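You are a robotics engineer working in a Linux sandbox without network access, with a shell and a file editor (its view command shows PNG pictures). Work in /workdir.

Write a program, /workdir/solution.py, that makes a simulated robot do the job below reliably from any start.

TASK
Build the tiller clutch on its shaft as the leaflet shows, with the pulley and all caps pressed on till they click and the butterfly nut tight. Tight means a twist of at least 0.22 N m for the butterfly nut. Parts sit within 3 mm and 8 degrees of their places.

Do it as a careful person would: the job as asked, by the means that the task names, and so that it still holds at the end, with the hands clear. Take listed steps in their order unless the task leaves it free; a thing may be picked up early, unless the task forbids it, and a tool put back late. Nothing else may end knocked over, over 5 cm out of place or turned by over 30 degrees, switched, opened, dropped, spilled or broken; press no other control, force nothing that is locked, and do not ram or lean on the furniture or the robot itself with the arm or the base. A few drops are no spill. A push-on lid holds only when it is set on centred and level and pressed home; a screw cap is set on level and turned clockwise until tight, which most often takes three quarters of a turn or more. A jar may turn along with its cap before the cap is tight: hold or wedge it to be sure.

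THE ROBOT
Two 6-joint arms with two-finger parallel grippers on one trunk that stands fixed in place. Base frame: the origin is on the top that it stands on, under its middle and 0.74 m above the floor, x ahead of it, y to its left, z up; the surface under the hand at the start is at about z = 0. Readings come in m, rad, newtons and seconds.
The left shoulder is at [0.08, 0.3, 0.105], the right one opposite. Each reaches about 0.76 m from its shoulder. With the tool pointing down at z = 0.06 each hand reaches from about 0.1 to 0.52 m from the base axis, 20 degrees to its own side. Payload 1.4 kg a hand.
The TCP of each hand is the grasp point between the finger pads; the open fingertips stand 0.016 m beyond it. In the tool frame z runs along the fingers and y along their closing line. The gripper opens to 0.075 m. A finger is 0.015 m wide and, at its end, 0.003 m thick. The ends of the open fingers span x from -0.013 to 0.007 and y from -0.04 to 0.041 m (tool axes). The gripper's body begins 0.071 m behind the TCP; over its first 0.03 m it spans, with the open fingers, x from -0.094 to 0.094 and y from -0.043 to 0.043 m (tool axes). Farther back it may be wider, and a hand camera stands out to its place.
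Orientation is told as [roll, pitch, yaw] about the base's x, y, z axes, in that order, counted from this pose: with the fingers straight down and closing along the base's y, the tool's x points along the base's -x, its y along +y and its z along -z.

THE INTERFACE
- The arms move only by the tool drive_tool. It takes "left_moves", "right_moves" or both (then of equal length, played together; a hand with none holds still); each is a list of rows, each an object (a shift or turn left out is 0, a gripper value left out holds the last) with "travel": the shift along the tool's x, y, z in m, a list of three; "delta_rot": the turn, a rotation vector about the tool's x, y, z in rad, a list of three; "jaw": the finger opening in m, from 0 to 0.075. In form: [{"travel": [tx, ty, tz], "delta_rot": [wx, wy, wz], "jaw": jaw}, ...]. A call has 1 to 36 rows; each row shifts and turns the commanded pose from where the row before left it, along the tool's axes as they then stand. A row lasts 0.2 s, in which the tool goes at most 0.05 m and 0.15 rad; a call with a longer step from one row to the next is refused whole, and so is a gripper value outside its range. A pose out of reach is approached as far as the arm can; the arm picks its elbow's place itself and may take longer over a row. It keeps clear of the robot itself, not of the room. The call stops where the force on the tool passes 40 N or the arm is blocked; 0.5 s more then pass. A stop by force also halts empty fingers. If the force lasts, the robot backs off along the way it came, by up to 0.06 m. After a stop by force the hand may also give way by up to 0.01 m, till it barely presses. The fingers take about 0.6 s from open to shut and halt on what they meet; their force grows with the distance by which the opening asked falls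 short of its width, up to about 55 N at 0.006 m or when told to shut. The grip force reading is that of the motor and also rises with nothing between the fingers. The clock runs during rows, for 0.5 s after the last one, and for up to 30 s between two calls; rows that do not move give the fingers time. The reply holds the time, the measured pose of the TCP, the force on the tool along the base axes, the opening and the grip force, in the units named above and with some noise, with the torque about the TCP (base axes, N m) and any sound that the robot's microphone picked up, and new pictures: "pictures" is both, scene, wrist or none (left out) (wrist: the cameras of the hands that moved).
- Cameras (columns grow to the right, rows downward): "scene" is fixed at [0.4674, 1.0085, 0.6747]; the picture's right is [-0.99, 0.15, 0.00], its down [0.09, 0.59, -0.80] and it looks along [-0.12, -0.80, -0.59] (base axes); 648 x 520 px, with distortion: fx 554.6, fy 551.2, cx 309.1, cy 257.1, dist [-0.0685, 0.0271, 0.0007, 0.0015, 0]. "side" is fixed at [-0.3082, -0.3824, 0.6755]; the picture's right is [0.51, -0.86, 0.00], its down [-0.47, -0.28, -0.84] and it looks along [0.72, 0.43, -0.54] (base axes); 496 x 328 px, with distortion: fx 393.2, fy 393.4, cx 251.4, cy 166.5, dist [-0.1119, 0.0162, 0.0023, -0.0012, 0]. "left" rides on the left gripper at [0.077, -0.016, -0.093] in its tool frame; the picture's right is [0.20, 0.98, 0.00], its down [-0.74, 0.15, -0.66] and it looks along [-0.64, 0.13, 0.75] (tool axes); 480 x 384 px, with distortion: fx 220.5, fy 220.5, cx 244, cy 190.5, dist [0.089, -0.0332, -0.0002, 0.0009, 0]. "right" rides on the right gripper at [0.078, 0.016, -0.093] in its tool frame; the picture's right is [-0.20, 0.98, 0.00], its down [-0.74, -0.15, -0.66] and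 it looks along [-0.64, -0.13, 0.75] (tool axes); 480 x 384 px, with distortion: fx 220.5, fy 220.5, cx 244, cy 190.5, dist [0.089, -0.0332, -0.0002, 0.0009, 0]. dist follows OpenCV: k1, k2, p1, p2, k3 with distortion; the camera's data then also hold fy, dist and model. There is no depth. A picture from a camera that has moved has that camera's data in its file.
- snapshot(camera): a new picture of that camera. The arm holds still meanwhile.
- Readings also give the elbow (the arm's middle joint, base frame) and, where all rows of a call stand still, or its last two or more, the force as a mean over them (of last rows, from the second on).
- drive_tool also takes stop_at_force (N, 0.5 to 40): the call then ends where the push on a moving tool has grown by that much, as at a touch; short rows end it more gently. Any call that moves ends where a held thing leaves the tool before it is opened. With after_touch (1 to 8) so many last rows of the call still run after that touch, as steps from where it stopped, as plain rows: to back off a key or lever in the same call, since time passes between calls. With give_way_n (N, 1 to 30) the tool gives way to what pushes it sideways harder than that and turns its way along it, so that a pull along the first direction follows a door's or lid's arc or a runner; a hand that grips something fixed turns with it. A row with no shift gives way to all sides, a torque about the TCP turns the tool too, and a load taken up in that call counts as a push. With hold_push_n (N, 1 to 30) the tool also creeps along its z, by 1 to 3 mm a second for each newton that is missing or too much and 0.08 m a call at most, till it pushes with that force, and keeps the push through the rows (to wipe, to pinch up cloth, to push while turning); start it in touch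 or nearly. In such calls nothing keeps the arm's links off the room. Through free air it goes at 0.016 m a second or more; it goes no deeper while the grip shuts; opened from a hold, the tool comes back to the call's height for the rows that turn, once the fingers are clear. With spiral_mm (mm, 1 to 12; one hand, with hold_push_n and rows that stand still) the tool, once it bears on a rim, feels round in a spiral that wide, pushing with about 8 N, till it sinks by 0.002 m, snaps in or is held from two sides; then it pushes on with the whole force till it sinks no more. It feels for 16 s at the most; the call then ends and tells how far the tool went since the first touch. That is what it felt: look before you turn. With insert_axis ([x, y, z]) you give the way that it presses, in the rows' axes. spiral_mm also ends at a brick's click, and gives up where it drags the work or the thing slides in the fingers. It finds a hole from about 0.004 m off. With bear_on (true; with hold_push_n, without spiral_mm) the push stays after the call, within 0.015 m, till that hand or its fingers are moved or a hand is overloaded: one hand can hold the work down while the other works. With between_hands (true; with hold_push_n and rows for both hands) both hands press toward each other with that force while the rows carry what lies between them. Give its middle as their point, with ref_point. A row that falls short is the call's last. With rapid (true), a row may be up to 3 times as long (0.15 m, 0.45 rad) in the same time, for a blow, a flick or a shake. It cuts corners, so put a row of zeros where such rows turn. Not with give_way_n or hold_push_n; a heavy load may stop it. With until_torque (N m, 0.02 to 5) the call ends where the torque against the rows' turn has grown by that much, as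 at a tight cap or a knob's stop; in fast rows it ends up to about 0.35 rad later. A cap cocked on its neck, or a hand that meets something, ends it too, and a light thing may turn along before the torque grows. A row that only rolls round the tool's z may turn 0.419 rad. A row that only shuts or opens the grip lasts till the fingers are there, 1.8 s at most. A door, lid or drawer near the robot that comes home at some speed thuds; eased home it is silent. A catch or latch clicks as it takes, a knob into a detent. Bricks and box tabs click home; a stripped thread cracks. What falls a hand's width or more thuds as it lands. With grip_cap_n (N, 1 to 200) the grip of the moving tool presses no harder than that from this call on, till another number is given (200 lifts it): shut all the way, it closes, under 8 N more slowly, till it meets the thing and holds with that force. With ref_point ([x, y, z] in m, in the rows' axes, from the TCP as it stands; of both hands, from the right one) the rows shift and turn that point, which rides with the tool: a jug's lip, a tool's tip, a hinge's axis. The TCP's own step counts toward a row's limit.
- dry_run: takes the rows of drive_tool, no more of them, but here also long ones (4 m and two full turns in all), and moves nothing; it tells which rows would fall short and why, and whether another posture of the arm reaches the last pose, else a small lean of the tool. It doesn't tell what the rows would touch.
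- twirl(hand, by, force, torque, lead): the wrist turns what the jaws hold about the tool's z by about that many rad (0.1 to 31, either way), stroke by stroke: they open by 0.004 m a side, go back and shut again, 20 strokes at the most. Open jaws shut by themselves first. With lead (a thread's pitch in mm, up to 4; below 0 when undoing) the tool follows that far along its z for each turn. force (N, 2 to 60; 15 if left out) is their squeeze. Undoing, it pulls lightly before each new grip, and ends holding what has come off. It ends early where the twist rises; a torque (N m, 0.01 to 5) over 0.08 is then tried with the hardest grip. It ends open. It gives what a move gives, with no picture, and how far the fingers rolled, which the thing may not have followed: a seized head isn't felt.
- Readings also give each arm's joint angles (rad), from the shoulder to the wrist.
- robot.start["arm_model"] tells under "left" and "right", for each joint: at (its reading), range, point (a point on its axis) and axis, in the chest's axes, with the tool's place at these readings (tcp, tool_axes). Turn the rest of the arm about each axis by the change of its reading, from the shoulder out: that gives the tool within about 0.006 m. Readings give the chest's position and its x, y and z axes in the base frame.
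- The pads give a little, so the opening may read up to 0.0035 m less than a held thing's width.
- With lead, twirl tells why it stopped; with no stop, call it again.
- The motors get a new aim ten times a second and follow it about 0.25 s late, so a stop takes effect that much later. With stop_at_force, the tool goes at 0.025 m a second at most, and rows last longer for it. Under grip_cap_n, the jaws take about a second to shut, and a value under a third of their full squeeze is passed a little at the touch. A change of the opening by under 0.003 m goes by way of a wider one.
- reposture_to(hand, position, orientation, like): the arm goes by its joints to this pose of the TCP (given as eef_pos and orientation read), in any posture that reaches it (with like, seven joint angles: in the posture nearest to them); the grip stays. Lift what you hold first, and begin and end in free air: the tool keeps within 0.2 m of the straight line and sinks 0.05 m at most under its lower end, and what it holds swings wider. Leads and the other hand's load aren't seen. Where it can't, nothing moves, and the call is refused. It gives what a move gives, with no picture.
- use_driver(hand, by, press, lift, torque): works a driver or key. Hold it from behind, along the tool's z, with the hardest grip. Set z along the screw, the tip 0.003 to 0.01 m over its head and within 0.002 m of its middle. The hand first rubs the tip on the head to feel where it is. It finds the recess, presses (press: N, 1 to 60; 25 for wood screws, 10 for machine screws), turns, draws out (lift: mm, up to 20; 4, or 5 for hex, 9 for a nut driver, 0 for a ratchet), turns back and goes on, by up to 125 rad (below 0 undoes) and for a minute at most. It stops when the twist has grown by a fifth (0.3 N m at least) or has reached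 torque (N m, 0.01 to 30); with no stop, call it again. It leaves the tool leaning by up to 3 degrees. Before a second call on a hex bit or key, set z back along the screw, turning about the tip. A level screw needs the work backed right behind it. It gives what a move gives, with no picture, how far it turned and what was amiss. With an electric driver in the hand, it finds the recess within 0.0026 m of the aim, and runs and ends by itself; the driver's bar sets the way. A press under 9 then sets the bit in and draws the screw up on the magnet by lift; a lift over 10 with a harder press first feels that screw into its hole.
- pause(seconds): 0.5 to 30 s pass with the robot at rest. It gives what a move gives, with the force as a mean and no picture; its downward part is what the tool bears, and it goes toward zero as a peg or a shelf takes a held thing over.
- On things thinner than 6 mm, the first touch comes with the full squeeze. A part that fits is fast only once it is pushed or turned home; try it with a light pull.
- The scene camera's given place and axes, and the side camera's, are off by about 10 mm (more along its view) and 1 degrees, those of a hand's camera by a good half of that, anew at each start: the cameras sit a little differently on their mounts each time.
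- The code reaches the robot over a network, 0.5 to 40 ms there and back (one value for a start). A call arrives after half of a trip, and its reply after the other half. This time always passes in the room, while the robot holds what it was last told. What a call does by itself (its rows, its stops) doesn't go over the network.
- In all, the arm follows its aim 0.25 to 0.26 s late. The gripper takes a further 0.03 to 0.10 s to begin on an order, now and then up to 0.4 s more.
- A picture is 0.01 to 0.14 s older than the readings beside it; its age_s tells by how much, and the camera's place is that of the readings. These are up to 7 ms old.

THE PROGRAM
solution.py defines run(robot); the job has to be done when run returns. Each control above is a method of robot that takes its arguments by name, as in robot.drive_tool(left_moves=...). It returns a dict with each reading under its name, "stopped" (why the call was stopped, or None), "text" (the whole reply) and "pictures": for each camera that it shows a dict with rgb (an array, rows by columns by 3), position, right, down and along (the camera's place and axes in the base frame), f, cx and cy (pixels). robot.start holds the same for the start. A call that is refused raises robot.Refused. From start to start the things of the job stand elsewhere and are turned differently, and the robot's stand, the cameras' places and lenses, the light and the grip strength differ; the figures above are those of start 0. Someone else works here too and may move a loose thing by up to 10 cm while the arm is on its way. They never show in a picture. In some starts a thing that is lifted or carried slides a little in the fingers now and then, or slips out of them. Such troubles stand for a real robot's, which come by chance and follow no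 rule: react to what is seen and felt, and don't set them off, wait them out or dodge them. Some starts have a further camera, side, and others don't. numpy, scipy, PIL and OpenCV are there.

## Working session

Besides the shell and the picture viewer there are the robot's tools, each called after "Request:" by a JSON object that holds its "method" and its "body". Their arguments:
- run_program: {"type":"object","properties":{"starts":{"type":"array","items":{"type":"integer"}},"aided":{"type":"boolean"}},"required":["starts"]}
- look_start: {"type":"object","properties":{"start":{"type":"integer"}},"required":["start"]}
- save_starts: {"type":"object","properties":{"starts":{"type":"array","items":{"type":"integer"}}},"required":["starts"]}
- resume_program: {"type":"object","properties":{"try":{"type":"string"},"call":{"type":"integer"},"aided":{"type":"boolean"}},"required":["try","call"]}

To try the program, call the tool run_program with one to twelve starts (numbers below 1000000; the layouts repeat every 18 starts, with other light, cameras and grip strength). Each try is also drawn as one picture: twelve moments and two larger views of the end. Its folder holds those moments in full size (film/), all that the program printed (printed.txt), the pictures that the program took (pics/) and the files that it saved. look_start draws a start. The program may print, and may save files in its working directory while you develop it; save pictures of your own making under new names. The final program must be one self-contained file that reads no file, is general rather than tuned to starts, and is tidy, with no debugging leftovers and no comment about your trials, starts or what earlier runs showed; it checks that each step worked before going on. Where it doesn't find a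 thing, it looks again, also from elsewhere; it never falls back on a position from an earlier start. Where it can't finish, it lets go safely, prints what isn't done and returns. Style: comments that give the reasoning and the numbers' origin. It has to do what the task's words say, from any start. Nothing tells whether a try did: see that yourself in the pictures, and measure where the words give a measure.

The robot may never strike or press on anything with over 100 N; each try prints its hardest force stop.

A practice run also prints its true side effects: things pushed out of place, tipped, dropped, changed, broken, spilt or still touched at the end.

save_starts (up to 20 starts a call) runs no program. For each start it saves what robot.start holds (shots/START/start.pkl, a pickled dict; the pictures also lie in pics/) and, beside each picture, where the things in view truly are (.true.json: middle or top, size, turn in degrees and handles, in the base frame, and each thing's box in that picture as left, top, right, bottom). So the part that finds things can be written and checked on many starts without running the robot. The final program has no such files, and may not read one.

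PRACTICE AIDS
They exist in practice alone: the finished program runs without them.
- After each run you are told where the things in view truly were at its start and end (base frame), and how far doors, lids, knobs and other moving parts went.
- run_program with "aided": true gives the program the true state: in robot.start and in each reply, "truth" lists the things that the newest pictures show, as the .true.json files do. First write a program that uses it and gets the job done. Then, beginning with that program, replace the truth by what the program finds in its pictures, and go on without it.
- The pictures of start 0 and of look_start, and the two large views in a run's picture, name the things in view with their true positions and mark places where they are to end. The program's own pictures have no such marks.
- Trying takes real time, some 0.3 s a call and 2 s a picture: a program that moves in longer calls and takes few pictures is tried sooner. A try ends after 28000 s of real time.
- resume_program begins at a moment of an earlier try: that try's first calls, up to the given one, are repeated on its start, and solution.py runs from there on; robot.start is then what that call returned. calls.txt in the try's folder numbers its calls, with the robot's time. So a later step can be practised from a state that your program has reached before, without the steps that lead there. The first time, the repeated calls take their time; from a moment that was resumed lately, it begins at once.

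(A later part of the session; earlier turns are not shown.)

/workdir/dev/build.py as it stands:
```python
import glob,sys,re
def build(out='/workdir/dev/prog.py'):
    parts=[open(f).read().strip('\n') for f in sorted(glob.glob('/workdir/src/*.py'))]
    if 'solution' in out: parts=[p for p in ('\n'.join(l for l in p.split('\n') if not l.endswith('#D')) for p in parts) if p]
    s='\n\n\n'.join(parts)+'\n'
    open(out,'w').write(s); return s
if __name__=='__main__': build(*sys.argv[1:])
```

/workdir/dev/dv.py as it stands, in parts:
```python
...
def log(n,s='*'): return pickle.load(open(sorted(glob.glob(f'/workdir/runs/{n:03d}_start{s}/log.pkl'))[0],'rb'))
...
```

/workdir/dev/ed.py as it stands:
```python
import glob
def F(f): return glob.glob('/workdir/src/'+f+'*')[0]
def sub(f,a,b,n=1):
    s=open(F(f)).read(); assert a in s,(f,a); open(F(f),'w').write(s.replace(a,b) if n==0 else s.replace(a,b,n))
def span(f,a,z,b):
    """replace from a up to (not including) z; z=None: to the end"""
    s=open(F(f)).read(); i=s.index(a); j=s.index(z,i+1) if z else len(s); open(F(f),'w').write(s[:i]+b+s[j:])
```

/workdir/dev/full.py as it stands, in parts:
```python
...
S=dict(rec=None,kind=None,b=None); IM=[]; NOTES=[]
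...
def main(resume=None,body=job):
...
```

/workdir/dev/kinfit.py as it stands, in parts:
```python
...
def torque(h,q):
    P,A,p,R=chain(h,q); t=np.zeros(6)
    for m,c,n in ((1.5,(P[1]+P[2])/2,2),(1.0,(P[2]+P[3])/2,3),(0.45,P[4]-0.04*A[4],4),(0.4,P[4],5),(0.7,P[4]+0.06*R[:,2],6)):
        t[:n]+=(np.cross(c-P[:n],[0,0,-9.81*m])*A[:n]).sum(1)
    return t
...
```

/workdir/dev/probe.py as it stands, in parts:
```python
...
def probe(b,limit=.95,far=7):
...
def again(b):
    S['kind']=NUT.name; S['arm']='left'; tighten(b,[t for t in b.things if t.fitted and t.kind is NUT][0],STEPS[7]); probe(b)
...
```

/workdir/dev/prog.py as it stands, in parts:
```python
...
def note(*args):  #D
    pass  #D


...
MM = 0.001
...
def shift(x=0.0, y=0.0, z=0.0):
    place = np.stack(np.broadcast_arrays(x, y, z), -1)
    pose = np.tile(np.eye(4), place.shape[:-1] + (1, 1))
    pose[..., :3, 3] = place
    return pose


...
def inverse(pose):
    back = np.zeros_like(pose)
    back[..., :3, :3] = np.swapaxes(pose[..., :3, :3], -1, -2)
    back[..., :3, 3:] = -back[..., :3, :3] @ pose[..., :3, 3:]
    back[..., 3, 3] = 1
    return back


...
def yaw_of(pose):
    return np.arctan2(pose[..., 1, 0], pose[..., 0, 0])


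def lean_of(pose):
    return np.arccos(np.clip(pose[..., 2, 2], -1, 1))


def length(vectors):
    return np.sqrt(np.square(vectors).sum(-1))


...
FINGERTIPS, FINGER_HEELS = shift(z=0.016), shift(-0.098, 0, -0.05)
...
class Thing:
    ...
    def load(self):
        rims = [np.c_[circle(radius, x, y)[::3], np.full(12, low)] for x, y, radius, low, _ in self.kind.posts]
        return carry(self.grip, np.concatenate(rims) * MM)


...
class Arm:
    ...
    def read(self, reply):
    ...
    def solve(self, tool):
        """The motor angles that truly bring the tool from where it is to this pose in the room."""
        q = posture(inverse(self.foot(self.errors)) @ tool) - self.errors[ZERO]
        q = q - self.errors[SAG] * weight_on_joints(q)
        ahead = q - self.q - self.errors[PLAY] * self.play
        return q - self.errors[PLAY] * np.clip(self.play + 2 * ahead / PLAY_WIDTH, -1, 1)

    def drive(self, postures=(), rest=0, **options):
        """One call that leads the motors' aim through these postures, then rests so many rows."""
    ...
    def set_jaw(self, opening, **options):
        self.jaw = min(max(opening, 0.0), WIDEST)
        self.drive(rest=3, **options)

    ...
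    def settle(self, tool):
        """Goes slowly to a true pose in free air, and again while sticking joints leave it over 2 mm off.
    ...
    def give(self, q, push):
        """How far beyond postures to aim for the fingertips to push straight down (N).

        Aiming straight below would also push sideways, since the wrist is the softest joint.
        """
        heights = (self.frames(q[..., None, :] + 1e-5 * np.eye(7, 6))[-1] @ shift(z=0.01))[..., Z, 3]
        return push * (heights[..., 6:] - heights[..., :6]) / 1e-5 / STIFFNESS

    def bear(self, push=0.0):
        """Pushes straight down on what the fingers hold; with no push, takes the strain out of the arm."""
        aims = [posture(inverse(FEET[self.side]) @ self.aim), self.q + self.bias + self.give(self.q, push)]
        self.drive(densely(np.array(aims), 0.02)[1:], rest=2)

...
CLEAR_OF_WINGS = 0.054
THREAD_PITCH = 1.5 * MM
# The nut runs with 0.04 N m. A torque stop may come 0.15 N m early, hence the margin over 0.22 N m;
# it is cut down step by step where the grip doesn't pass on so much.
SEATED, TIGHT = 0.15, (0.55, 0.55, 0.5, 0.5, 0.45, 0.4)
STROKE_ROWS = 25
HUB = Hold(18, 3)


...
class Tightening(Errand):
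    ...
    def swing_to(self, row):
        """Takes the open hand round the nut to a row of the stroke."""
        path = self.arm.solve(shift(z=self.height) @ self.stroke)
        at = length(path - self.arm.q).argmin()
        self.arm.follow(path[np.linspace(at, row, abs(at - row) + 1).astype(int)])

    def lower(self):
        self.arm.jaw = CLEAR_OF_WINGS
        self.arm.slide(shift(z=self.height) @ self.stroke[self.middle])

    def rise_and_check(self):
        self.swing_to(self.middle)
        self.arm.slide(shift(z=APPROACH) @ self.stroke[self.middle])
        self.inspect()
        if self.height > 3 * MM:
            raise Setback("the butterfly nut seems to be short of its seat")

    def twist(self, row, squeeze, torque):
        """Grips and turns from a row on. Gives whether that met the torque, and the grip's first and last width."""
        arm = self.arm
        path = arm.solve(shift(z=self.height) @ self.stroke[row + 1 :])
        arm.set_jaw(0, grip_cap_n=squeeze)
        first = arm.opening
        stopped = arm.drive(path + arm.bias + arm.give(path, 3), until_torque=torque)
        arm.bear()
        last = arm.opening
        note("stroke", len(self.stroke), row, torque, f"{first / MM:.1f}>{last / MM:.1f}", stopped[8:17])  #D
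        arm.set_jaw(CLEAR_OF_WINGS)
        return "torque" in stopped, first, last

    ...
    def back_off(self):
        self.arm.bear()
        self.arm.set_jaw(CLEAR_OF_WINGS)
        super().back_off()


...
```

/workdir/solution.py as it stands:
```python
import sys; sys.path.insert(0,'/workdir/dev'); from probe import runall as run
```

```bash
cd /workdir; (cd dev; python3 build.py /workdir/solution.py); for r in runs/065_start*; do echo -n "${r: -3}: "; grep -a " stroke .* 0\.[45]" $r/trace.txt | awk '{printf "%s/%s %s %s %s%s %s | ", $4,$3,$5,$6,($7=="in"?"r":""),($7=="in"?$9:"-"),$(NF-1)}'; echo; done; awk '$1>=500' runs/065_start163/trace.txt | grep -av " base " | cut -c1-110 | tail -32; echo; awk '$1>=85 && $1<=142' runs/065_start163/trace.txt | cut -c1-130 | head -60; echo;  awk '$1>=325 && $1<=345' runs/065_start163/trace.txt | cut -c1-170
```

```text
160: 0/21 0.55 16.3>16.7 r9 y-112 | 
161: 10/22 0.55 16.7>16.3 - y86 | 0/22 0.55 21.8>21.4 r3 y63 | 
162: 0/24 0.55 38.4>38.4 r3 y-45 | 
163: 3/20 0.55 16.6>16.3 r12 y129 | 
164: 0/21 0.55 38.4>38.4 r4 y-22 | 
165: 8/26 0.55 16.6>16.3 r14 y-16 | 
168: 0/26 0.55 16.8>16.8 r8 y-154 | 
172: 0/26 0.55 16.5>16.5 r10 y68 | 
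173: 0/21 0.55 16.7>16.7 r8 y8 | 
174: 0/22 0.55 16.6>16.6 r4 y35 | 
175: 0/26 0.55 38.1>38.1 r5 y130 | 
177: 2/19 0.55 16.7>16.6 r7 y-6 | 
== ck 264 pin cap 532
== ck 289 pin cap 567
== ck 313 thrust washer 610
== ck 335 bearing sleeve 642
== ck 396 drum 746
== ck 427 pulley 788
== ck 453 top washer 823
== ck 473 butterfly nut 850
== ck 492 tighten 877
  502 stroke 20 0 0.15 23.7>17.1  T[400   5 119] y140 t0
  507 stroke 20 0 0.15 17.3>17.3  T[400   5 118] y-5 t0
  512 stroke 20 0 0.15 22.9>16.0  T[400   5 118] y175 t0
  517 stroke 20 0 0.15 25.0>16.5 in row 12 T[400   5 117] y65 t0
  522 verify [-0.1 -0.   5.8 -0.  -0.2 46.4] 0.5 T[400   5 117] y64 t0
522 ! Trying again, as the butterfly nut seems to be short of its seat.
  531 verify [ -0.5   0.2   6.   -0.2   0.2 173.2] 0.51 T[400   5 117] y64 t0
  536 stroke 20 0 0.15 17.0>17.0  T[400   5 117] y-89 t0
  541 stroke 20 0 0.15 17.0>16.8  T[400   5 116] y91 t0
  546 stroke 20 0 0.15 17.0>16.8  T[400   5 115] y-89 t0
  551 stroke 20 0 0.15 17.0>17.0  T[400   5 114] y91 t0
  556 stroke 20 0 0.15 17.0>17.0  T[400   5 114] y-88 t0
  561 stroke 20 0 0.15 17.1>16.8  T[400   5 113] y93 t0
  566 stroke 20 0 0.15 17.0>16.8  T[400   5 112] y-87 t0
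  571 stroke 20 0 0.15 13.0>3.4  T[400   5 111] y73 t0
  576 stroke 20 0 0.15 17.0>16.8  T[400   5 111] y-89 t0
  581 stroke 20 0 0.15 17.1>16.8 in row 8  T[400   5 110] y-176 t0
  586 verify [  0.4  -0.1  -1.4  -0.4   0.1 127.2] 0.61 T[400   5 110] y-176 t0
  589 tips [4.6 0.7 8.9] T[400   5 110] y-176 t0
  592 stroke 20 3 0.55 16.6>16.3 in row 12 T[400   5 110] y129 t0
  597 verify [ -0.3  -0.2  -1.2  -0.3   0.3 120.8] 0.48 T[400   5 110] y129 t0
  602 verify [ 0.   0.1 -1.3  0.2 -0.2 -0.5] 0.45 T[400   5 110] y129 t0
  626 verify [ 0.2 -0.2 -1.2  0.2  0.6 -3.4] 0.48 T[400   5 110] y120 t0

  87 fed [ 0.8 -0.8 19.5] [ 2.4 -0.5  2.8] T[420 -18  72] y-55 t1
  90 fed [-0.1  1.1 19.4] [ 1.6 -2.   4.8] T[419 -16  72] y-55 t1
  93 fed [-0.4  0.2 19.5] [ 2.  -0.9  4.1] T[419 -17  72] y-54 t1
  95 fed [ 1.3 -0.5 22.5] [ 1.7  0.3 -0.5] T[421 -18  74] y-55 t0
  98 fed [ 0.3 -0.3 19.5] [ 2.8 -0.7  3.7] T[420 -18  72] y-54 t0
  101 fed [-1.3  1.3 19.4] [ 1.8 -1.3  3.6] T[418 -16  72] y-55 t1
  104 fed [ 2.1 -2.  19.4] [-0.7 -0.1  1.3] T[421 -19  72] y-54 t1
  106 fed [ 0.1  0.7 19.7] [ 2.2 -1.8  0.1] T[419 -17  72] y-55 t0
  109 fed [-1.5  1.3 19.3] [ 2.2 -1.2  3.7] T[418 -16  72] y-54 t1
  112 fed [ 0.3 -0.  19.3] [ 1.5 -0.5  4.8] T[420 -18  72] y-55 t1
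  115 fed [ 0.1 -1.1 19.2] [ 1.8 -0.9  2.7] T[420 -19  72] y-54 t0
  118 fed [-0.7  1.6 19.1] [ 2.9 -0.6  5.2] T[419 -16  72] y-55 t1
  121 fed [-1.8  1.9 19.5] [ 1.8 -1.   2.6] T[418 -16  72] y-54 t1
  124 fed [ 1.2 -0.7 19.5] [ 2.2 -1.5  4.1] T[420 -18  72] y-55 t0
  126 fed [ 1.6 -2.8 19.3] [-1.9  2.3  4.3] T[421 -20  72] y-54 t0
  129 fed [ 1.   0.5 19.3] [ 1.6 -1.5  3.4] T[420 -17  72] y-55 t0
  132 fed [-0.3 -0.6 19.6] [ 4.7 -1.6  4.7] T[419 -18  72] y-54 t1
  135 fed [-1.9  1.2 19.2] [ 1.1 -1.6  3.9] T[417 -17  72] y-55 t1
  138 fed [ 0.9 -1.5 19.6] [ 2.7 -1.6  5.3] T[420 -19  72] y-54 t0
139 ! Trying again, as the shoe doesn't go on.
140 ! Recovering by other means, as the left arm can't reach there.

  325 grip [ 0.  -0.   0.   0.1 -0.  -0. ] 0.78 T[399   4 146] y-52 t1
  325 wide [ 0.3 -0.  -0.2  0.1 -0.2 -0. ] 0.79 T[399   4 146] y-52 t1
  325 base [ 0.2  0.9 -0.4  0.1  0.1 -0. ] 0.66 
  332 fed [ 0.5  0.7 -0.1] [1.3 0.8 3.6] T[400   5  68] y-52 t1
  332 seated [ 0.5  0.7 -0.1] T[400   5  68] y-52 t1
 335 plan bearing sleeve left  17.1 1.3 [0.75 0.02] 
338 ! Trying again, as the left arm didn't get through (stopped in row 21 (left hand): the arm was blocked; the commanded pose is now the measured one).
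 339 plan bearing sleeve left  18.5 1.3 [0.75 0.02] 
  343 confirm [ -3.6   1.9   0.    0.    0.  -10.2] 1.0 T[742  19  14] y156 t0
```

```bash
cd /workdir/dev; cat > t92.py <<'EOF'
from dv import *
L=log(65,163); b=pickle.load(open('/workdir/runs/065_start163/ck492.pkl','rb'))
for r in L:
    A=r.get('args',{}); m=[k[:-6] for k in A if k.endswith('_moves')]
    if m and (590<=r['n']<=592 or 606<=r['n']<=616):
        a=[x for x in b.arms if x.side==m[0]][0]; a.read(r); p=(a.tool-b.base)[:3,3]
        print(r['n'],round(a.opening*1e3,1),(p/MM).round(0),a.force,a.torque,'about shaft',round(a.torque[2]+np.cross(p,a.force)[2],2),[t['yaw'] for t in r['truth'] if 'nut' in t['name']],round(np.pi-lean_of(a.tool),2))
for r in L:
    if r.get('n') in (336,337,338,339): print(r['n'],r['name'],[(k,len(v)) for k,v in r['args'].items() if 'moves' in k],r['left_eef_pos'],r['left_orientation'],r['left_contact_force'],r['left_joint angles'],'R',r['right_eef_pos'],r['stopped'],r['text'][-150:] if r['n']==338 else '')
EOF
python3 t92.py; awk '$1>=55 && $1<=86' ../runs/065_start163/trace.txt | cut -c1-130; awk '$1>=141 && $1<=260' ../runs/065_start163/trace.txt | grep -a "plan\|fed\|!\|seated" | cut -c1-110; sed -n 150,236p ../src/85_handling.py
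```

```text
590 16.6 [ -7.  -0. 118.] [-0.02  0.8   0.38] [-0.01  0.03  0.01] about shaft 0.0 [-176.0] 0.9
591 16.3 [ -3.   6. 117.] [ 1.5 -1.4  0.6] [ 0.05 -0.03 -0.1 ] about shaft -0.11 [129.0] 0.9
592 16.3 [ -3.   6. 118.] [ 1.82 -1.13  0.55] [-0.02  0.11  0.03] about shaft 0.02 [129.0] 0.9
606 16.3 [ -3.   6. 121.] [-1.75  1.09  0.03] [ 0.04 -0.13  0.11] about shaft 0.12 [129.0] 0.8
607 16.3 [ -3.   6. 121.] [-1.06  0.28 -0.07] [-0.05 -0.17  0.11] about shaft 0.12 [129.0] 0.8
608 16.5 [ -3.   6. 121.] [-1.18 -1.28 -1.18] [0.07 0.1  0.25] about shaft 0.26 [129.0] 0.8
609 16.5 [ -2.   7. 121.] [-1.43 -1.67 -1.49] [0.09 0.11 0.28] about shaft 0.29 [127.0] 0.8
610 16.6 [ -2.   7. 121.] [-2.1  -0.92 -0.48] [0.06 0.14 0.27] about shaft 0.29 [126.0] 0.79
611 16.6 [ -2.   7. 121.] [-2.11 -1.48 -0.41] [0.05 0.16 0.3 ] about shaft 0.32 [125.0] 0.8
612 16.6 [ -2.   7. 121.] [-1.57 -1.56 -0.95] [0.13 0.12 0.28] about shaft 0.29 [124.0] 0.8
613 16.6 [ -2.   7. 121.] [-2.88 -1.17 -0.3 ] [0.13 0.08 0.31] about shaft 0.33 [122.0] 0.79
614 16.6 [ -1.   7. 121.] [-2.15 -2.03 -0.45] [0.23 0.09 0.31] about shaft 0.33 [120.0] 0.79
615 16.6 [ -1.   7. 121.] [-0.36 -1.22  0.72] [ 0.09 -0.16  0.25] about shaft 0.25 [120.0] 0.79
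616 53.8 [ -1.   7. 121.] [ 0.96 -0.85  0.57] [ 0.05  0.03 -0.01] about shaft -0.02 [120.0] 0.79
336 drive_tool [('right_moves', 16)] [0.2445, 0.3027, 0.3056] [-0.002, -0.744, 0.017] [-0.6, 0.4, 0.5] [-0.014, -0.557, 0.0, 1.555, 1.4, 1.571, 0.003] R [0.2144, -0.404, 0.309] None 
337 drive_tool [('left_moves', 3)] [0.2443, 0.3017, 0.3057] [0.003, -0.744, 0.012] [0.4, 0.1, 0.2] [-0.002, -0.557, 0.0, 1.555, 1.4, 1.581, 0.007] R [0.2142, -0.4039, 0.3089] None 
338 drive_tool [('left_moves', 21)] [0.7703, 0.0332, 0.0436] [-1.227, 0.024, 1.196] [0.7, 0.0, -0.4] [0.279, 1.492, 0.0, 0.328, 0.096, 1.473, 1.562] R [0.2141, -0.4041, 0.3088] stopped in row 21 (left hand): the arm was blocked; the commanded pose is now the measured one 0.0], [0.0, 1.0, 0.0], [0.0, 0.0, 1.0]]
stops so far: 1
stopped in row 21 (left hand): the arm was blocked; the commanded pose is now the measured one
339 drive_tool [('left_moves', 4)] [0.7734, 0.032, 0.0679] [-1.274, 0.019, 1.194] [1.3, -0.4, 1.9] [0.281, 1.484, 0.0, 0.288, 0.098, 1.473, 1.56] R [0.2142, -0.404, 0.3087] None 
58 ! search [0.09 0.08] ['pin cap']
 61 plan shoe left  3.1 0.3 [0.35 0.17] 
  65 confirm [ 0.1 -1.3  0.   0.   0.  -0.1] 1.04 T[375 142   7] y-49 t0
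  68 closed [-0.9 -0.3  0.5] 0.0632 T[374 141   7] y-49 t0
  70 grip [ 0.  -0.6  0.6 -0.1  0.2 -0.2] 0.84 T[373 142  52] y-49 t0
  70 wide [-0.2 -0.6  1.1 -0.1  1.  -0.2] 0.85 T[373 142  52] y-49 t0
  73 grip [-0.1 -0.1  0.1 -0.1  0.2  0.1] 0.83 T[415 -21  89] y-56 t0
  73 wide [-0.3 -0.1  0.7 -0.1  1.1  0. ] 0.84 T[415 -21  89] y-56 t0
  73 base [ 1.  -2.1  1.  -0.3 -0.1  0.5] 0.64 
  78 fed [-1.   1.  19.5] [ 2.5 -1.2  2.7] T[418 -16  72] y-54 t0
  81 fed [ 1.4 -0.9 19.4] [ 2.4 -0.7  5. ] T[421 -18  72] y-54 t1
  84 fed [-0.5  0.7 19.3] [-1.1  0.5  1.2] T[419 -16  72] y-55 t1
 146 plan shoe right  2.9 0.3 [ 0.18 -0.06] 
  163 fed [0.1 0.5 0.2] [ 0.5 -0.5  1. ] T[370   2  52] y-175 t1
  163 seated [0.1 0.5 0.2] T[370   2  52] y-175 t1
 166 plan shoe right  3.7 0.3 [ 0.16 -0.02] 
  182 fed [-0.8 -1.3 19.3] [1.5 1.1 1.5] T[411  30  71] y65 t1
  186 fed [-0.   1.   0.1] [ 0.6  0.2 -0.4] T[412  32  52] y65 t0
  186 seated [-0.   1.   0.1] T[412  32  52] y65 t0
 189 plan shoe left  4.5 0.3 [ 0.06 -0.12] 
199 ! Trying again, as the shoe has slid in the fingers.
201 ! search [0.21 0.07] ['shoe']
205 ! search [ 0.41 -0.05] ['shoe']
209 ! search [0.36 0.03] ['shoe']
213 ! search [ 0.1  -0.12] ['shoe']
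 217 plan shoe left  5.8 0.3 [ 0.05 -0.12] 
  234 fed [-0.4 -0.4 19. ] [ 2.  -2.4  4.8] T[416 -20  71] y-56 t1
  237 fed [-1.2  0.9 18.7] [ 1.3 -0.9  6.7] T[415 -19  71] y-56 t1
  240 fed [-0.3  0.9  0.4] [ 0.  -1.1  0.6] T[417 -19  52] y-55 t1
  240 seated [-0.3  0.9  0.4] T[417 -19  52] y-55 t1
 243 plan pin cap left  3.1 0.4 [0.22 0.02] 
  258 fed [0.7 0.1 1. ] [-0.4  0.   3.2] T[371  21  64] y-77 t0
    def set_down(self, spot, arrived=False):
        self.bench.travel(self.arm, self.arm.solve(self.tool_for(spot, APPROACH)), self.thing)
        self.arm.slide(self.tool_for(spot, 0.012))
        if self.arm.opening < EMPTY:
            raise Setback(f"the {self.kind.name} has slipped out of the fingers")
        self.arm.slide(self.tool_for(spot, -2 * MM), 0.2, free=False)
        note("down", (self.miss(spot) / MM).round(1), self.arm.force)  #D
        self.let_go(spot, APPROACH, arrived)

    def regain(self, seat):
        """A part that has slipped out over its seat may have dropped onto it, so the fingers feel for it there."""
        if not self.holds():
            self.arm.set_jaw(self.hold.opening(SPARE / 2))
            self.feed(shift(z=self.step.proud + 0.5 * MM) @ seat)
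            self.arm.set_jaw(0)
        if not self.holds():
            self.arm.set_jaw(self.hold.opening(SPARE / 2))
            raise Setback(f"the {self.kind.name} has slipped out of the fingers")

    def feed(self, seat, aside=(0, 0)):
        """Lowers the part in short steps, so that it never presses hard, as far as it goes."""
        while True:
            goal = max(self.miss(seat)[Z] - 0.01, -2 * MM)
            self.arm.slide(shift(*aside) @ self.tool_for(seat, goal), 0.15, free=False)
            height = self.miss(seat)[Z]
            if not 0.5 * MM < height < goal + 4 * MM or goal <= -2 * MM or self.arm.opening < self.hold.width - 4 * MM:
                return height

    def press(self, seat, clicks):
        """Presses harder and harder till the count of clicks is reached; they take about 12 N.

        The count has to stand with the fingers open. A part that is home without that is taken a
        little higher and pressed again, since the fingertips may have borne on what lies below it.
        """
        arm, thing, link = self.arm, self.thing, self.bench.link
        for higher in (1.5 * MM, 2.5 * MM, 0):
            for push in (10, 16, 22):
                if link.clicks < clicks:
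                    arm.bear(push)
            # Some push stays, as fingers that lift or twist a clicked part pop it off.
            arm.bear(3)
            # A part that is caught on the top of its pin would topple if it were let go.
            if link.clicks < clicks and (self.miss(seat)[Z] > 2 * MM or not self.holds()):
                return False
            pose = arm.tool @ thing.grip
            arm.set_jaw(self.hold.opening(SPARE / 2))
            if link.clicks >= clicks:
                return True
            arm.slide(shift(z=(pose @ self.grasp - arm.tool)[Z, 3] + higher) @ arm.tool, 0.15, free=False)
            arm.set_jaw(0)
            thing.grip = inverse(arm.tool) @ pose
            note("regrip", (between(pose @ self.grasp, arm.tool)[:3] / MM).round(1), arm.opening)  #D
        if self.kind is PULLEY:
            thing.kind = PULLEY_UPSIDE_DOWN
        raise Setback(f"the {self.kind.name} goes home without a click")

    def bring_over(self, seat):
        """Takes the held part to just over the top of its pin. Gives the seat as it shows from there."""
        bench, arm, over = self.bench, self.arm, self.step.rise + HOVER
        try:
            bench.travel(arm, arm.solve(self.tool_for(seat, over + 5 * MM)), self.thing)
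            arm.slide(self.tool_for(seat, over), 0.2)
            seat = bench.base_in(self.check_grip()) @ inverse(bench.base) @ seat
            arm.settle(self.tool_for(seat, self.step.rise + 4 * MM))
        except Setback:
            # Only a part that has slipped out right over its seat is still felt for there.
            arm.bear()
            if arm.opening > EMPTY or length(self.miss(seat)[:2]) > 8 * MM:
                raise
        return seat

    def install(self, seat):
        """Brings the held part over its seat and down onto it, and lets go."""
        arm, thing, step = self.arm, self.thing, self.step
        clicks, seat, trim = self.bench.link.clicks + 1, self.bring_over(seat), np.zeros(2)
        for nudge in NUDGES @ seat[:2, :2].T:
            self.regain(seat)
            height = self.feed(seat, nudge + trim)
            if not self.holds():
                continue
            note("fed", (self.miss(seat) / MM).round(1), arm.force)  #D
            trim = np.clip(trim + 0.7 * (nudge - self.miss(seat)[:2]), -3 * MM, 3 * MM)
            if height < step.slack and (not step.clicks or self.press(seat, clicks)):
                break
            arm.slide(self.tool_for(seat, min(height, step.rise) + 8 * MM), 0.3, free=False)
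        else:
            raise Setback(f"the {self.kind.name} doesn't go on")
```

```bash
cd /workdir/dev; cp -r ../src ../keep/src_065; cat > e94.py <<'EOF'
from ed import *
sub('87','''# The nut runs with 0.04 N m. A torque stop may come 0.15 N m early, hence the margin over 0.22 N m;
# it is cut down step by step where the grip doesn't pass on so much.
SEATED, TIGHT = 0.15, (0.55, 0.55, 0.5, 0.5, 0.45, 0.4)
''','''# The nut runs with 0.04 N m. A torque stop may come 0.15 N m early, hence the margin over 0.22 N m;
# it is cut down from stroke to stroke where the grip doesn't pass on so much.
SEATED, TIGHT = 0.15, (0.55, 0.55, 0.5, 0.5, 0.45, 0.4)
# The squeeze (N) for running it down, and no cap on it for tightening.
LIGHT, FIRM = 20, 200
''')
span('87','    def twist(self',None,'''    def twist(self, torque, slowness=1):
        """Turns on through the rest of the stroke with a push of 3 N. Gives whether that met the torque."""
        arm = self.arm
        path = arm.solve(shift(z=self.height) @ self.stroke)
        rows = np.arange(length(path - arm.q).argmin(), len(path) - 0.9, 1 / slowness)[1:37]
        path = np.transpose([np.interp(rows, np.arange(len(path)), joint) for joint in path.T])
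        stopped = arm.drive(path + arm.bias + arm.give(path, 3), until_torque=torque) if len(rows) else ""
        note("stroke", len(self.stroke), rows[:1], torque, f"{arm.opening / MM:.1f}", stopped[8:17])  #D
        return "torque" in stopped

    def release(self):
        """Takes the strain out of the arm and opens the hand. Gives how wide the grip was."""
        self.arm.bear()
        width = self.arm.opening
        self.arm.set_jaw(CLEAR_OF_WINGS, grip_cap_n=FIRM)
        return width

    def run_down(self):
        """Turns the nut until it is seated. While it is loose, closing fingers square it up however it stands."""
        self.lower()
        for _ in range(40):
            self.swing_to(0)
            self.arm.set_jaw(0, grip_cap_n=LIGHT)
            seated = self.twist(SEATED)
            self.release()
            if seated:
                break
            self.height = max(self.height - THREAD_PITCH * len(self.stroke) / STROKE_ROWS / 2, 0)
        self.rise_and_check()

    def wrench(self, torque):
        """One firm stroke. Gives whether it got the nut tight.

        Slipping fingers make the torque jump too, so it has to be met twice, with the grip unchanged.
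        """
        # Fingers that close behind the wings would crank the nut back. So they close in line with
        # the wings if those lie in the stroke's first quarter turn; if not, its start is ahead of them.
        alignment = np.cos(2 * yaw_of(inverse(self.thing.pose) @ self.stroke[: STROKE_ROWS // 2]))
        row = alignment.argmax() if alignment.max() > np.cos(np.pi / STROKE_ROWS) else 0
        # A grip on the top washer would feel like a tight nut, so the fingertips keep 2 mm farther from it.
        arm, self.height = self.arm, 2 * MM
        self.lower()
        self.swing_to(row)
        arm.settle(shift(z=self.height) @ self.stroke[row])
        arm.set_jaw(0, grip_cap_n=FIRM)
        width = arm.opening
        on_nut = width > HUB.width - 3.5 * MM and (arm.tool @ FINGERTIPS - self.thing.pose)[Z, 3] > 2 * MM
        note("tips", ((arm.tool @ FINGERTIPS - self.thing.pose)[:3, 3] / MM).round(1), width)  #D
        met = on_nut and all(self.twist(torque, slowness=2) for _ in range(2))
        held = abs(self.release() - width) < 3 * MM
        self.rise_and_check()
        return met and held

    def back_off(self):
        self.release()
        super().back_off()
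''')
sub('87','self.arm.set_jaw(CLEAR_OF_WINGS, grip_cap_n=FIRM)','self.arm.set_jaw(CLEAR_OF_WINGS)')
EOF
python3 e94.py; python3 build.py; cat >> probe.py <<'EOF'
def again3(b):
    again(b)
    for _ in range(2): probe(b,2.0,60); print([r['heard'] for r in S['rec'].log if r.get('heard')])
run140=full.main(('054_start140',418),again3)
EOF
echo "import sys; sys.path.insert(0,'/workdir/dev'); from probe import run140 as run" > ../solution.py; python3 -c "import probe"; grep -n "grip_cap_n" ../src/*.py
```

```text
../src/85_handling.py:78:        arm.set_jaw(0, grip_cap_n=200)
../src/87_nut.py:103:            self.arm.set_jaw(0, grip_cap_n=LIGHT)
../src/87_nut.py:125:        arm.set_jaw(0, grip_cap_n=FIRM)
```

Request:
{"method": "resume_program", "body": {"try": "054_start140", "call": 418, "aided": true}}

```text
start 140: the program ran to its end; ended at 996 s after 138 calls; force stops 0; side effects: none; picture: runs/066_start140/film.png
truly, at the start (base frame, m): clutch shoe middle [0.144, -0.162, 0.007], turned -103.0 degrees; clutch shoe middle [0.26, -0.089, 0.007], turned 140.0 degrees; clutch shoe middle [0.092, -0.058, 0.007], turned -59.0 degrees; thrust washer middle [0.327, 0.008, 0.023], turned -58.0 degrees; bearing sleeve middle [0.443, -0.512, 0.014], turned 131.0 degrees; clutch drum middle [0.508, -0.187, 0.025], turned -32.0 degrees; top washer middle [0.356, -0.04, 0.023], turned -58.0 degrees; pin cap middle [0.033, 0.06, 0.005], turned 126.0 degrees; pin cap middle [0.449, -0.034, 0.005], turned -132.0 degrees; pin cap middle [0.427, -0.059, 0.005], turned -50.0 degrees; belt pulley middle [0.241, -0.312, 0.009], turned -104.0 degrees; butterfly nut middle [0.539, -0.377, 0.011], turned -129.0 degrees; thread cap middle [0.599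, -0.391, 0.007], turned 48.0 degrees; washer peg board middle [0.342, -0.016, 0.014], turned -58.0 degrees; clutch leaflet middle [0.646, -0.047, 0.133], turned -44.0 degrees
truly, at the end (base frame, m): clutch drum middle [0.357, -0.208, 0.071], turned -24.0 degrees; top washer middle [0.357, -0.208, 0.098], turned -105.0 degrees; belt pulley middle [0.357, -0.208, 0.081], turned -61.0 degrees; butterfly nut middle [0.357, -0.209, 0.11], turned 79.0 degrees; thread cap middle [0.599, -0.391, 0.007], turned 48.0 degrees; washer peg board middle [0.341, -0.016, 0.014], turned -58.0 degrees; clutch leaflet middle [0.646, -0.047, 0.133], turned -44.0 degrees
PROBE grip 16>17 closing -0:-0.06;  ; top 0.97, friction 0.02
PROBE grip 16>18 closing -0:-0.07;  ; top 2.19, friction 0.03
[]
PROBE grip 16>19 closing -0:-0.08;  ; top 2.10, friction 0.03
[]
```

```bash
cd /workdir; grep -av " base " $(ls -d runs/*_start140 | tail -1)/trace.txt | cut -c1-120
```

```text
  423 verify [  0.7   0.6  -0.6   0.8   1.  171.5] 0.42 T[ 357 -209  110] y-139 t0
  427 stroke 22 [1.] 0.15 17.1 in row 11 T[ 357 -209  110] y-173 t0
  433 verify [ -0.3  -0.5   0.6  -0.2   0.2 150.6] 0.4 T[ 357 -209  110] y-173 t0
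  438 tips [2.2 0.9 6.4] 0.0165 T[ 357 -209  110] y-173 t0
  439 stroke 22 [11.5] 0.55 16.8  T[ 357 -209  110] y119 t0
  445 verify [  0.1   1.2  -0.5  -0.5   0.4 107.2] 0.53 T[ 357 -209  110] y119 t0
  449 tips [0.1 1.  7.4] 0.0168 T[ 357 -209  110] y119 t0
  450 stroke 22 [0.5] 0.55 16.8 in row 12 T[ 357 -209  110] y90 t0
  451 stroke 22 [4.5] 0.55 16.8 in row 7  T[ 357 -209  110] y79 t0
  457 verify [  0.1  -0.3   0.7   0.7  -0.4 131.4] 0.4 T[ 357 -209  110] y79 t0
  462 verify [-0.8 -0.5  1.   0.1 -0.6 17. ] 0.46 T[ 357 -209  110] y79 t0
  488 verify [ -0.4   0.1   0.8  -1.1   0.  162.7] 0.4 T[ 357 -209  110] y79 t0
  493 verify [ 0.8  0.5  1.1 -0.1  0.7 17.1] 0.47 T[ 357 -209  110] y79 t0
  522 verify [  0.1  -0.1   0.8   0.8  -0.1 163.2] 0.4 T[ 357 -209  110] y79 t0
  527 verify [-0.8 -0.6  0.9 -0.1 -0.6 16.9] 0.47 T[ 357 -209  110] y79 t0
  556 verify [-0.7 -0.1  0.8 -0.2 -0.6  0. ] 0.42 T[ 357 -209  110] y79 t0
```

```bash
cd /workdir; grep -v "#D$" src/87_nut.py | sed -n '1,20p;32,50p;64,100p'; echo "import sys; sys.path.insert(0,'/workdir/dev'); from probe import runall as run" > solution.py
```

```text
# --------------------------------------------------------------------------------------------
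# The butterfly nut. Over the shaft the hand can't always point straight down, so it swings
# round the shaft as it is, stroke by stroke.
# --------------------------------------------------------------------------------------------

# The wings span 39 mm.
CLEAR_OF_WINGS = 0.054
THREAD_PITCH = 1.5 * MM
# The nut runs with 0.04 N m. A torque stop may come 0.15 N m early, hence the margin over 0.22 N m;
# it is cut down from stroke to stroke where the grip doesn't pass on so much.
SEATED, TIGHT = 0.15, (0.55, 0.55, 0.5, 0.5, 0.45, 0.4)
# The squeeze (N) for running it down, and no cap on it for tightening.
LIGHT, FIRM = 20, 200
STROKE_ROWS = 25
HUB = Hold(18, 3)


def choose_stroke(bench, nut, failures):
    """The longest clockwise stroke round the nut, half a turn at most, as a plan with its tool poses."""
    headings = -np.arange(2 * STROKE_ROWS) * np.pi / STROKE_ROWS

class Tightening(Errand):
    def __init__(self, bench, step, plan):
        super().__init__(bench, step, plan)
        self.stroke = self.thing.pose @ self.grasp
        self.middle = len(self.stroke) // 2
        self.height = 0.0

    def carry_out(self):
        """Runs the nut down with a light grip, and tightens it with a firm one."""
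        self.hover_over(self.stroke[self.middle], WIDEST)
        self.inspect()
        self.run_down()
        if not any(self.wrench(torque) for torque in TIGHT):
            raise Setback("the fingers don't get the butterfly nut tight")

    def inspect(self):
        """Looks how high over its seat the nut is, and how its wings stand."""
        bench, nut = self.bench, self.thing
        """Takes the open hand round the nut to a row of the stroke."""
        path = self.arm.solve(shift(z=self.height) @ self.stroke)
        at = length(path - self.arm.q).argmin()
        self.arm.follow(path[np.linspace(at, row, abs(at - row) + 1).astype(int)])

    def lower(self):
        self.arm.jaw = CLEAR_OF_WINGS
        self.arm.slide(shift(z=self.height) @ self.stroke[self.middle])

    def rise_and_check(self):
        self.swing_to(self.middle)
        self.arm.slide(shift(z=APPROACH) @ self.stroke[self.middle])
        self.inspect()
        if self.height > 3 * MM:
            raise Setback("the butterfly nut seems to be short of its seat")

    def twist(self, torque, slowness=1):
        """Turns on through the rest of the stroke with a push of 3 N. Gives whether that met the torque."""
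        arm = self.arm
        path = arm.solve(shift(z=self.height) @ self.stroke)
        rows = np.arange(length(path - arm.q).argmin(), len(path) - 0.9, 1 / slowness)[1:37]
        path = np.transpose([np.interp(rows, np.arange(len(path)), joint) for joint in path.T])
        stopped = arm.drive(path + arm.bias + arm.give(path, 3), until_torque=torque) if len(rows) else ""
        return "torque" in stopped

    def release(self):
        """Takes the strain out of the arm and opens the hand. Gives how wide the grip was."""
        self.arm.bear()
        width = self.arm.opening
        self.arm.set_jaw(CLEAR_OF_WINGS)
        return width

    def run_down(self):
        """Turns the nut until it is seated. While it is loose, closing fingers square it up however it stands."""
        self.lower()
        for _ in range(40):
            self.swing_to(0)
```

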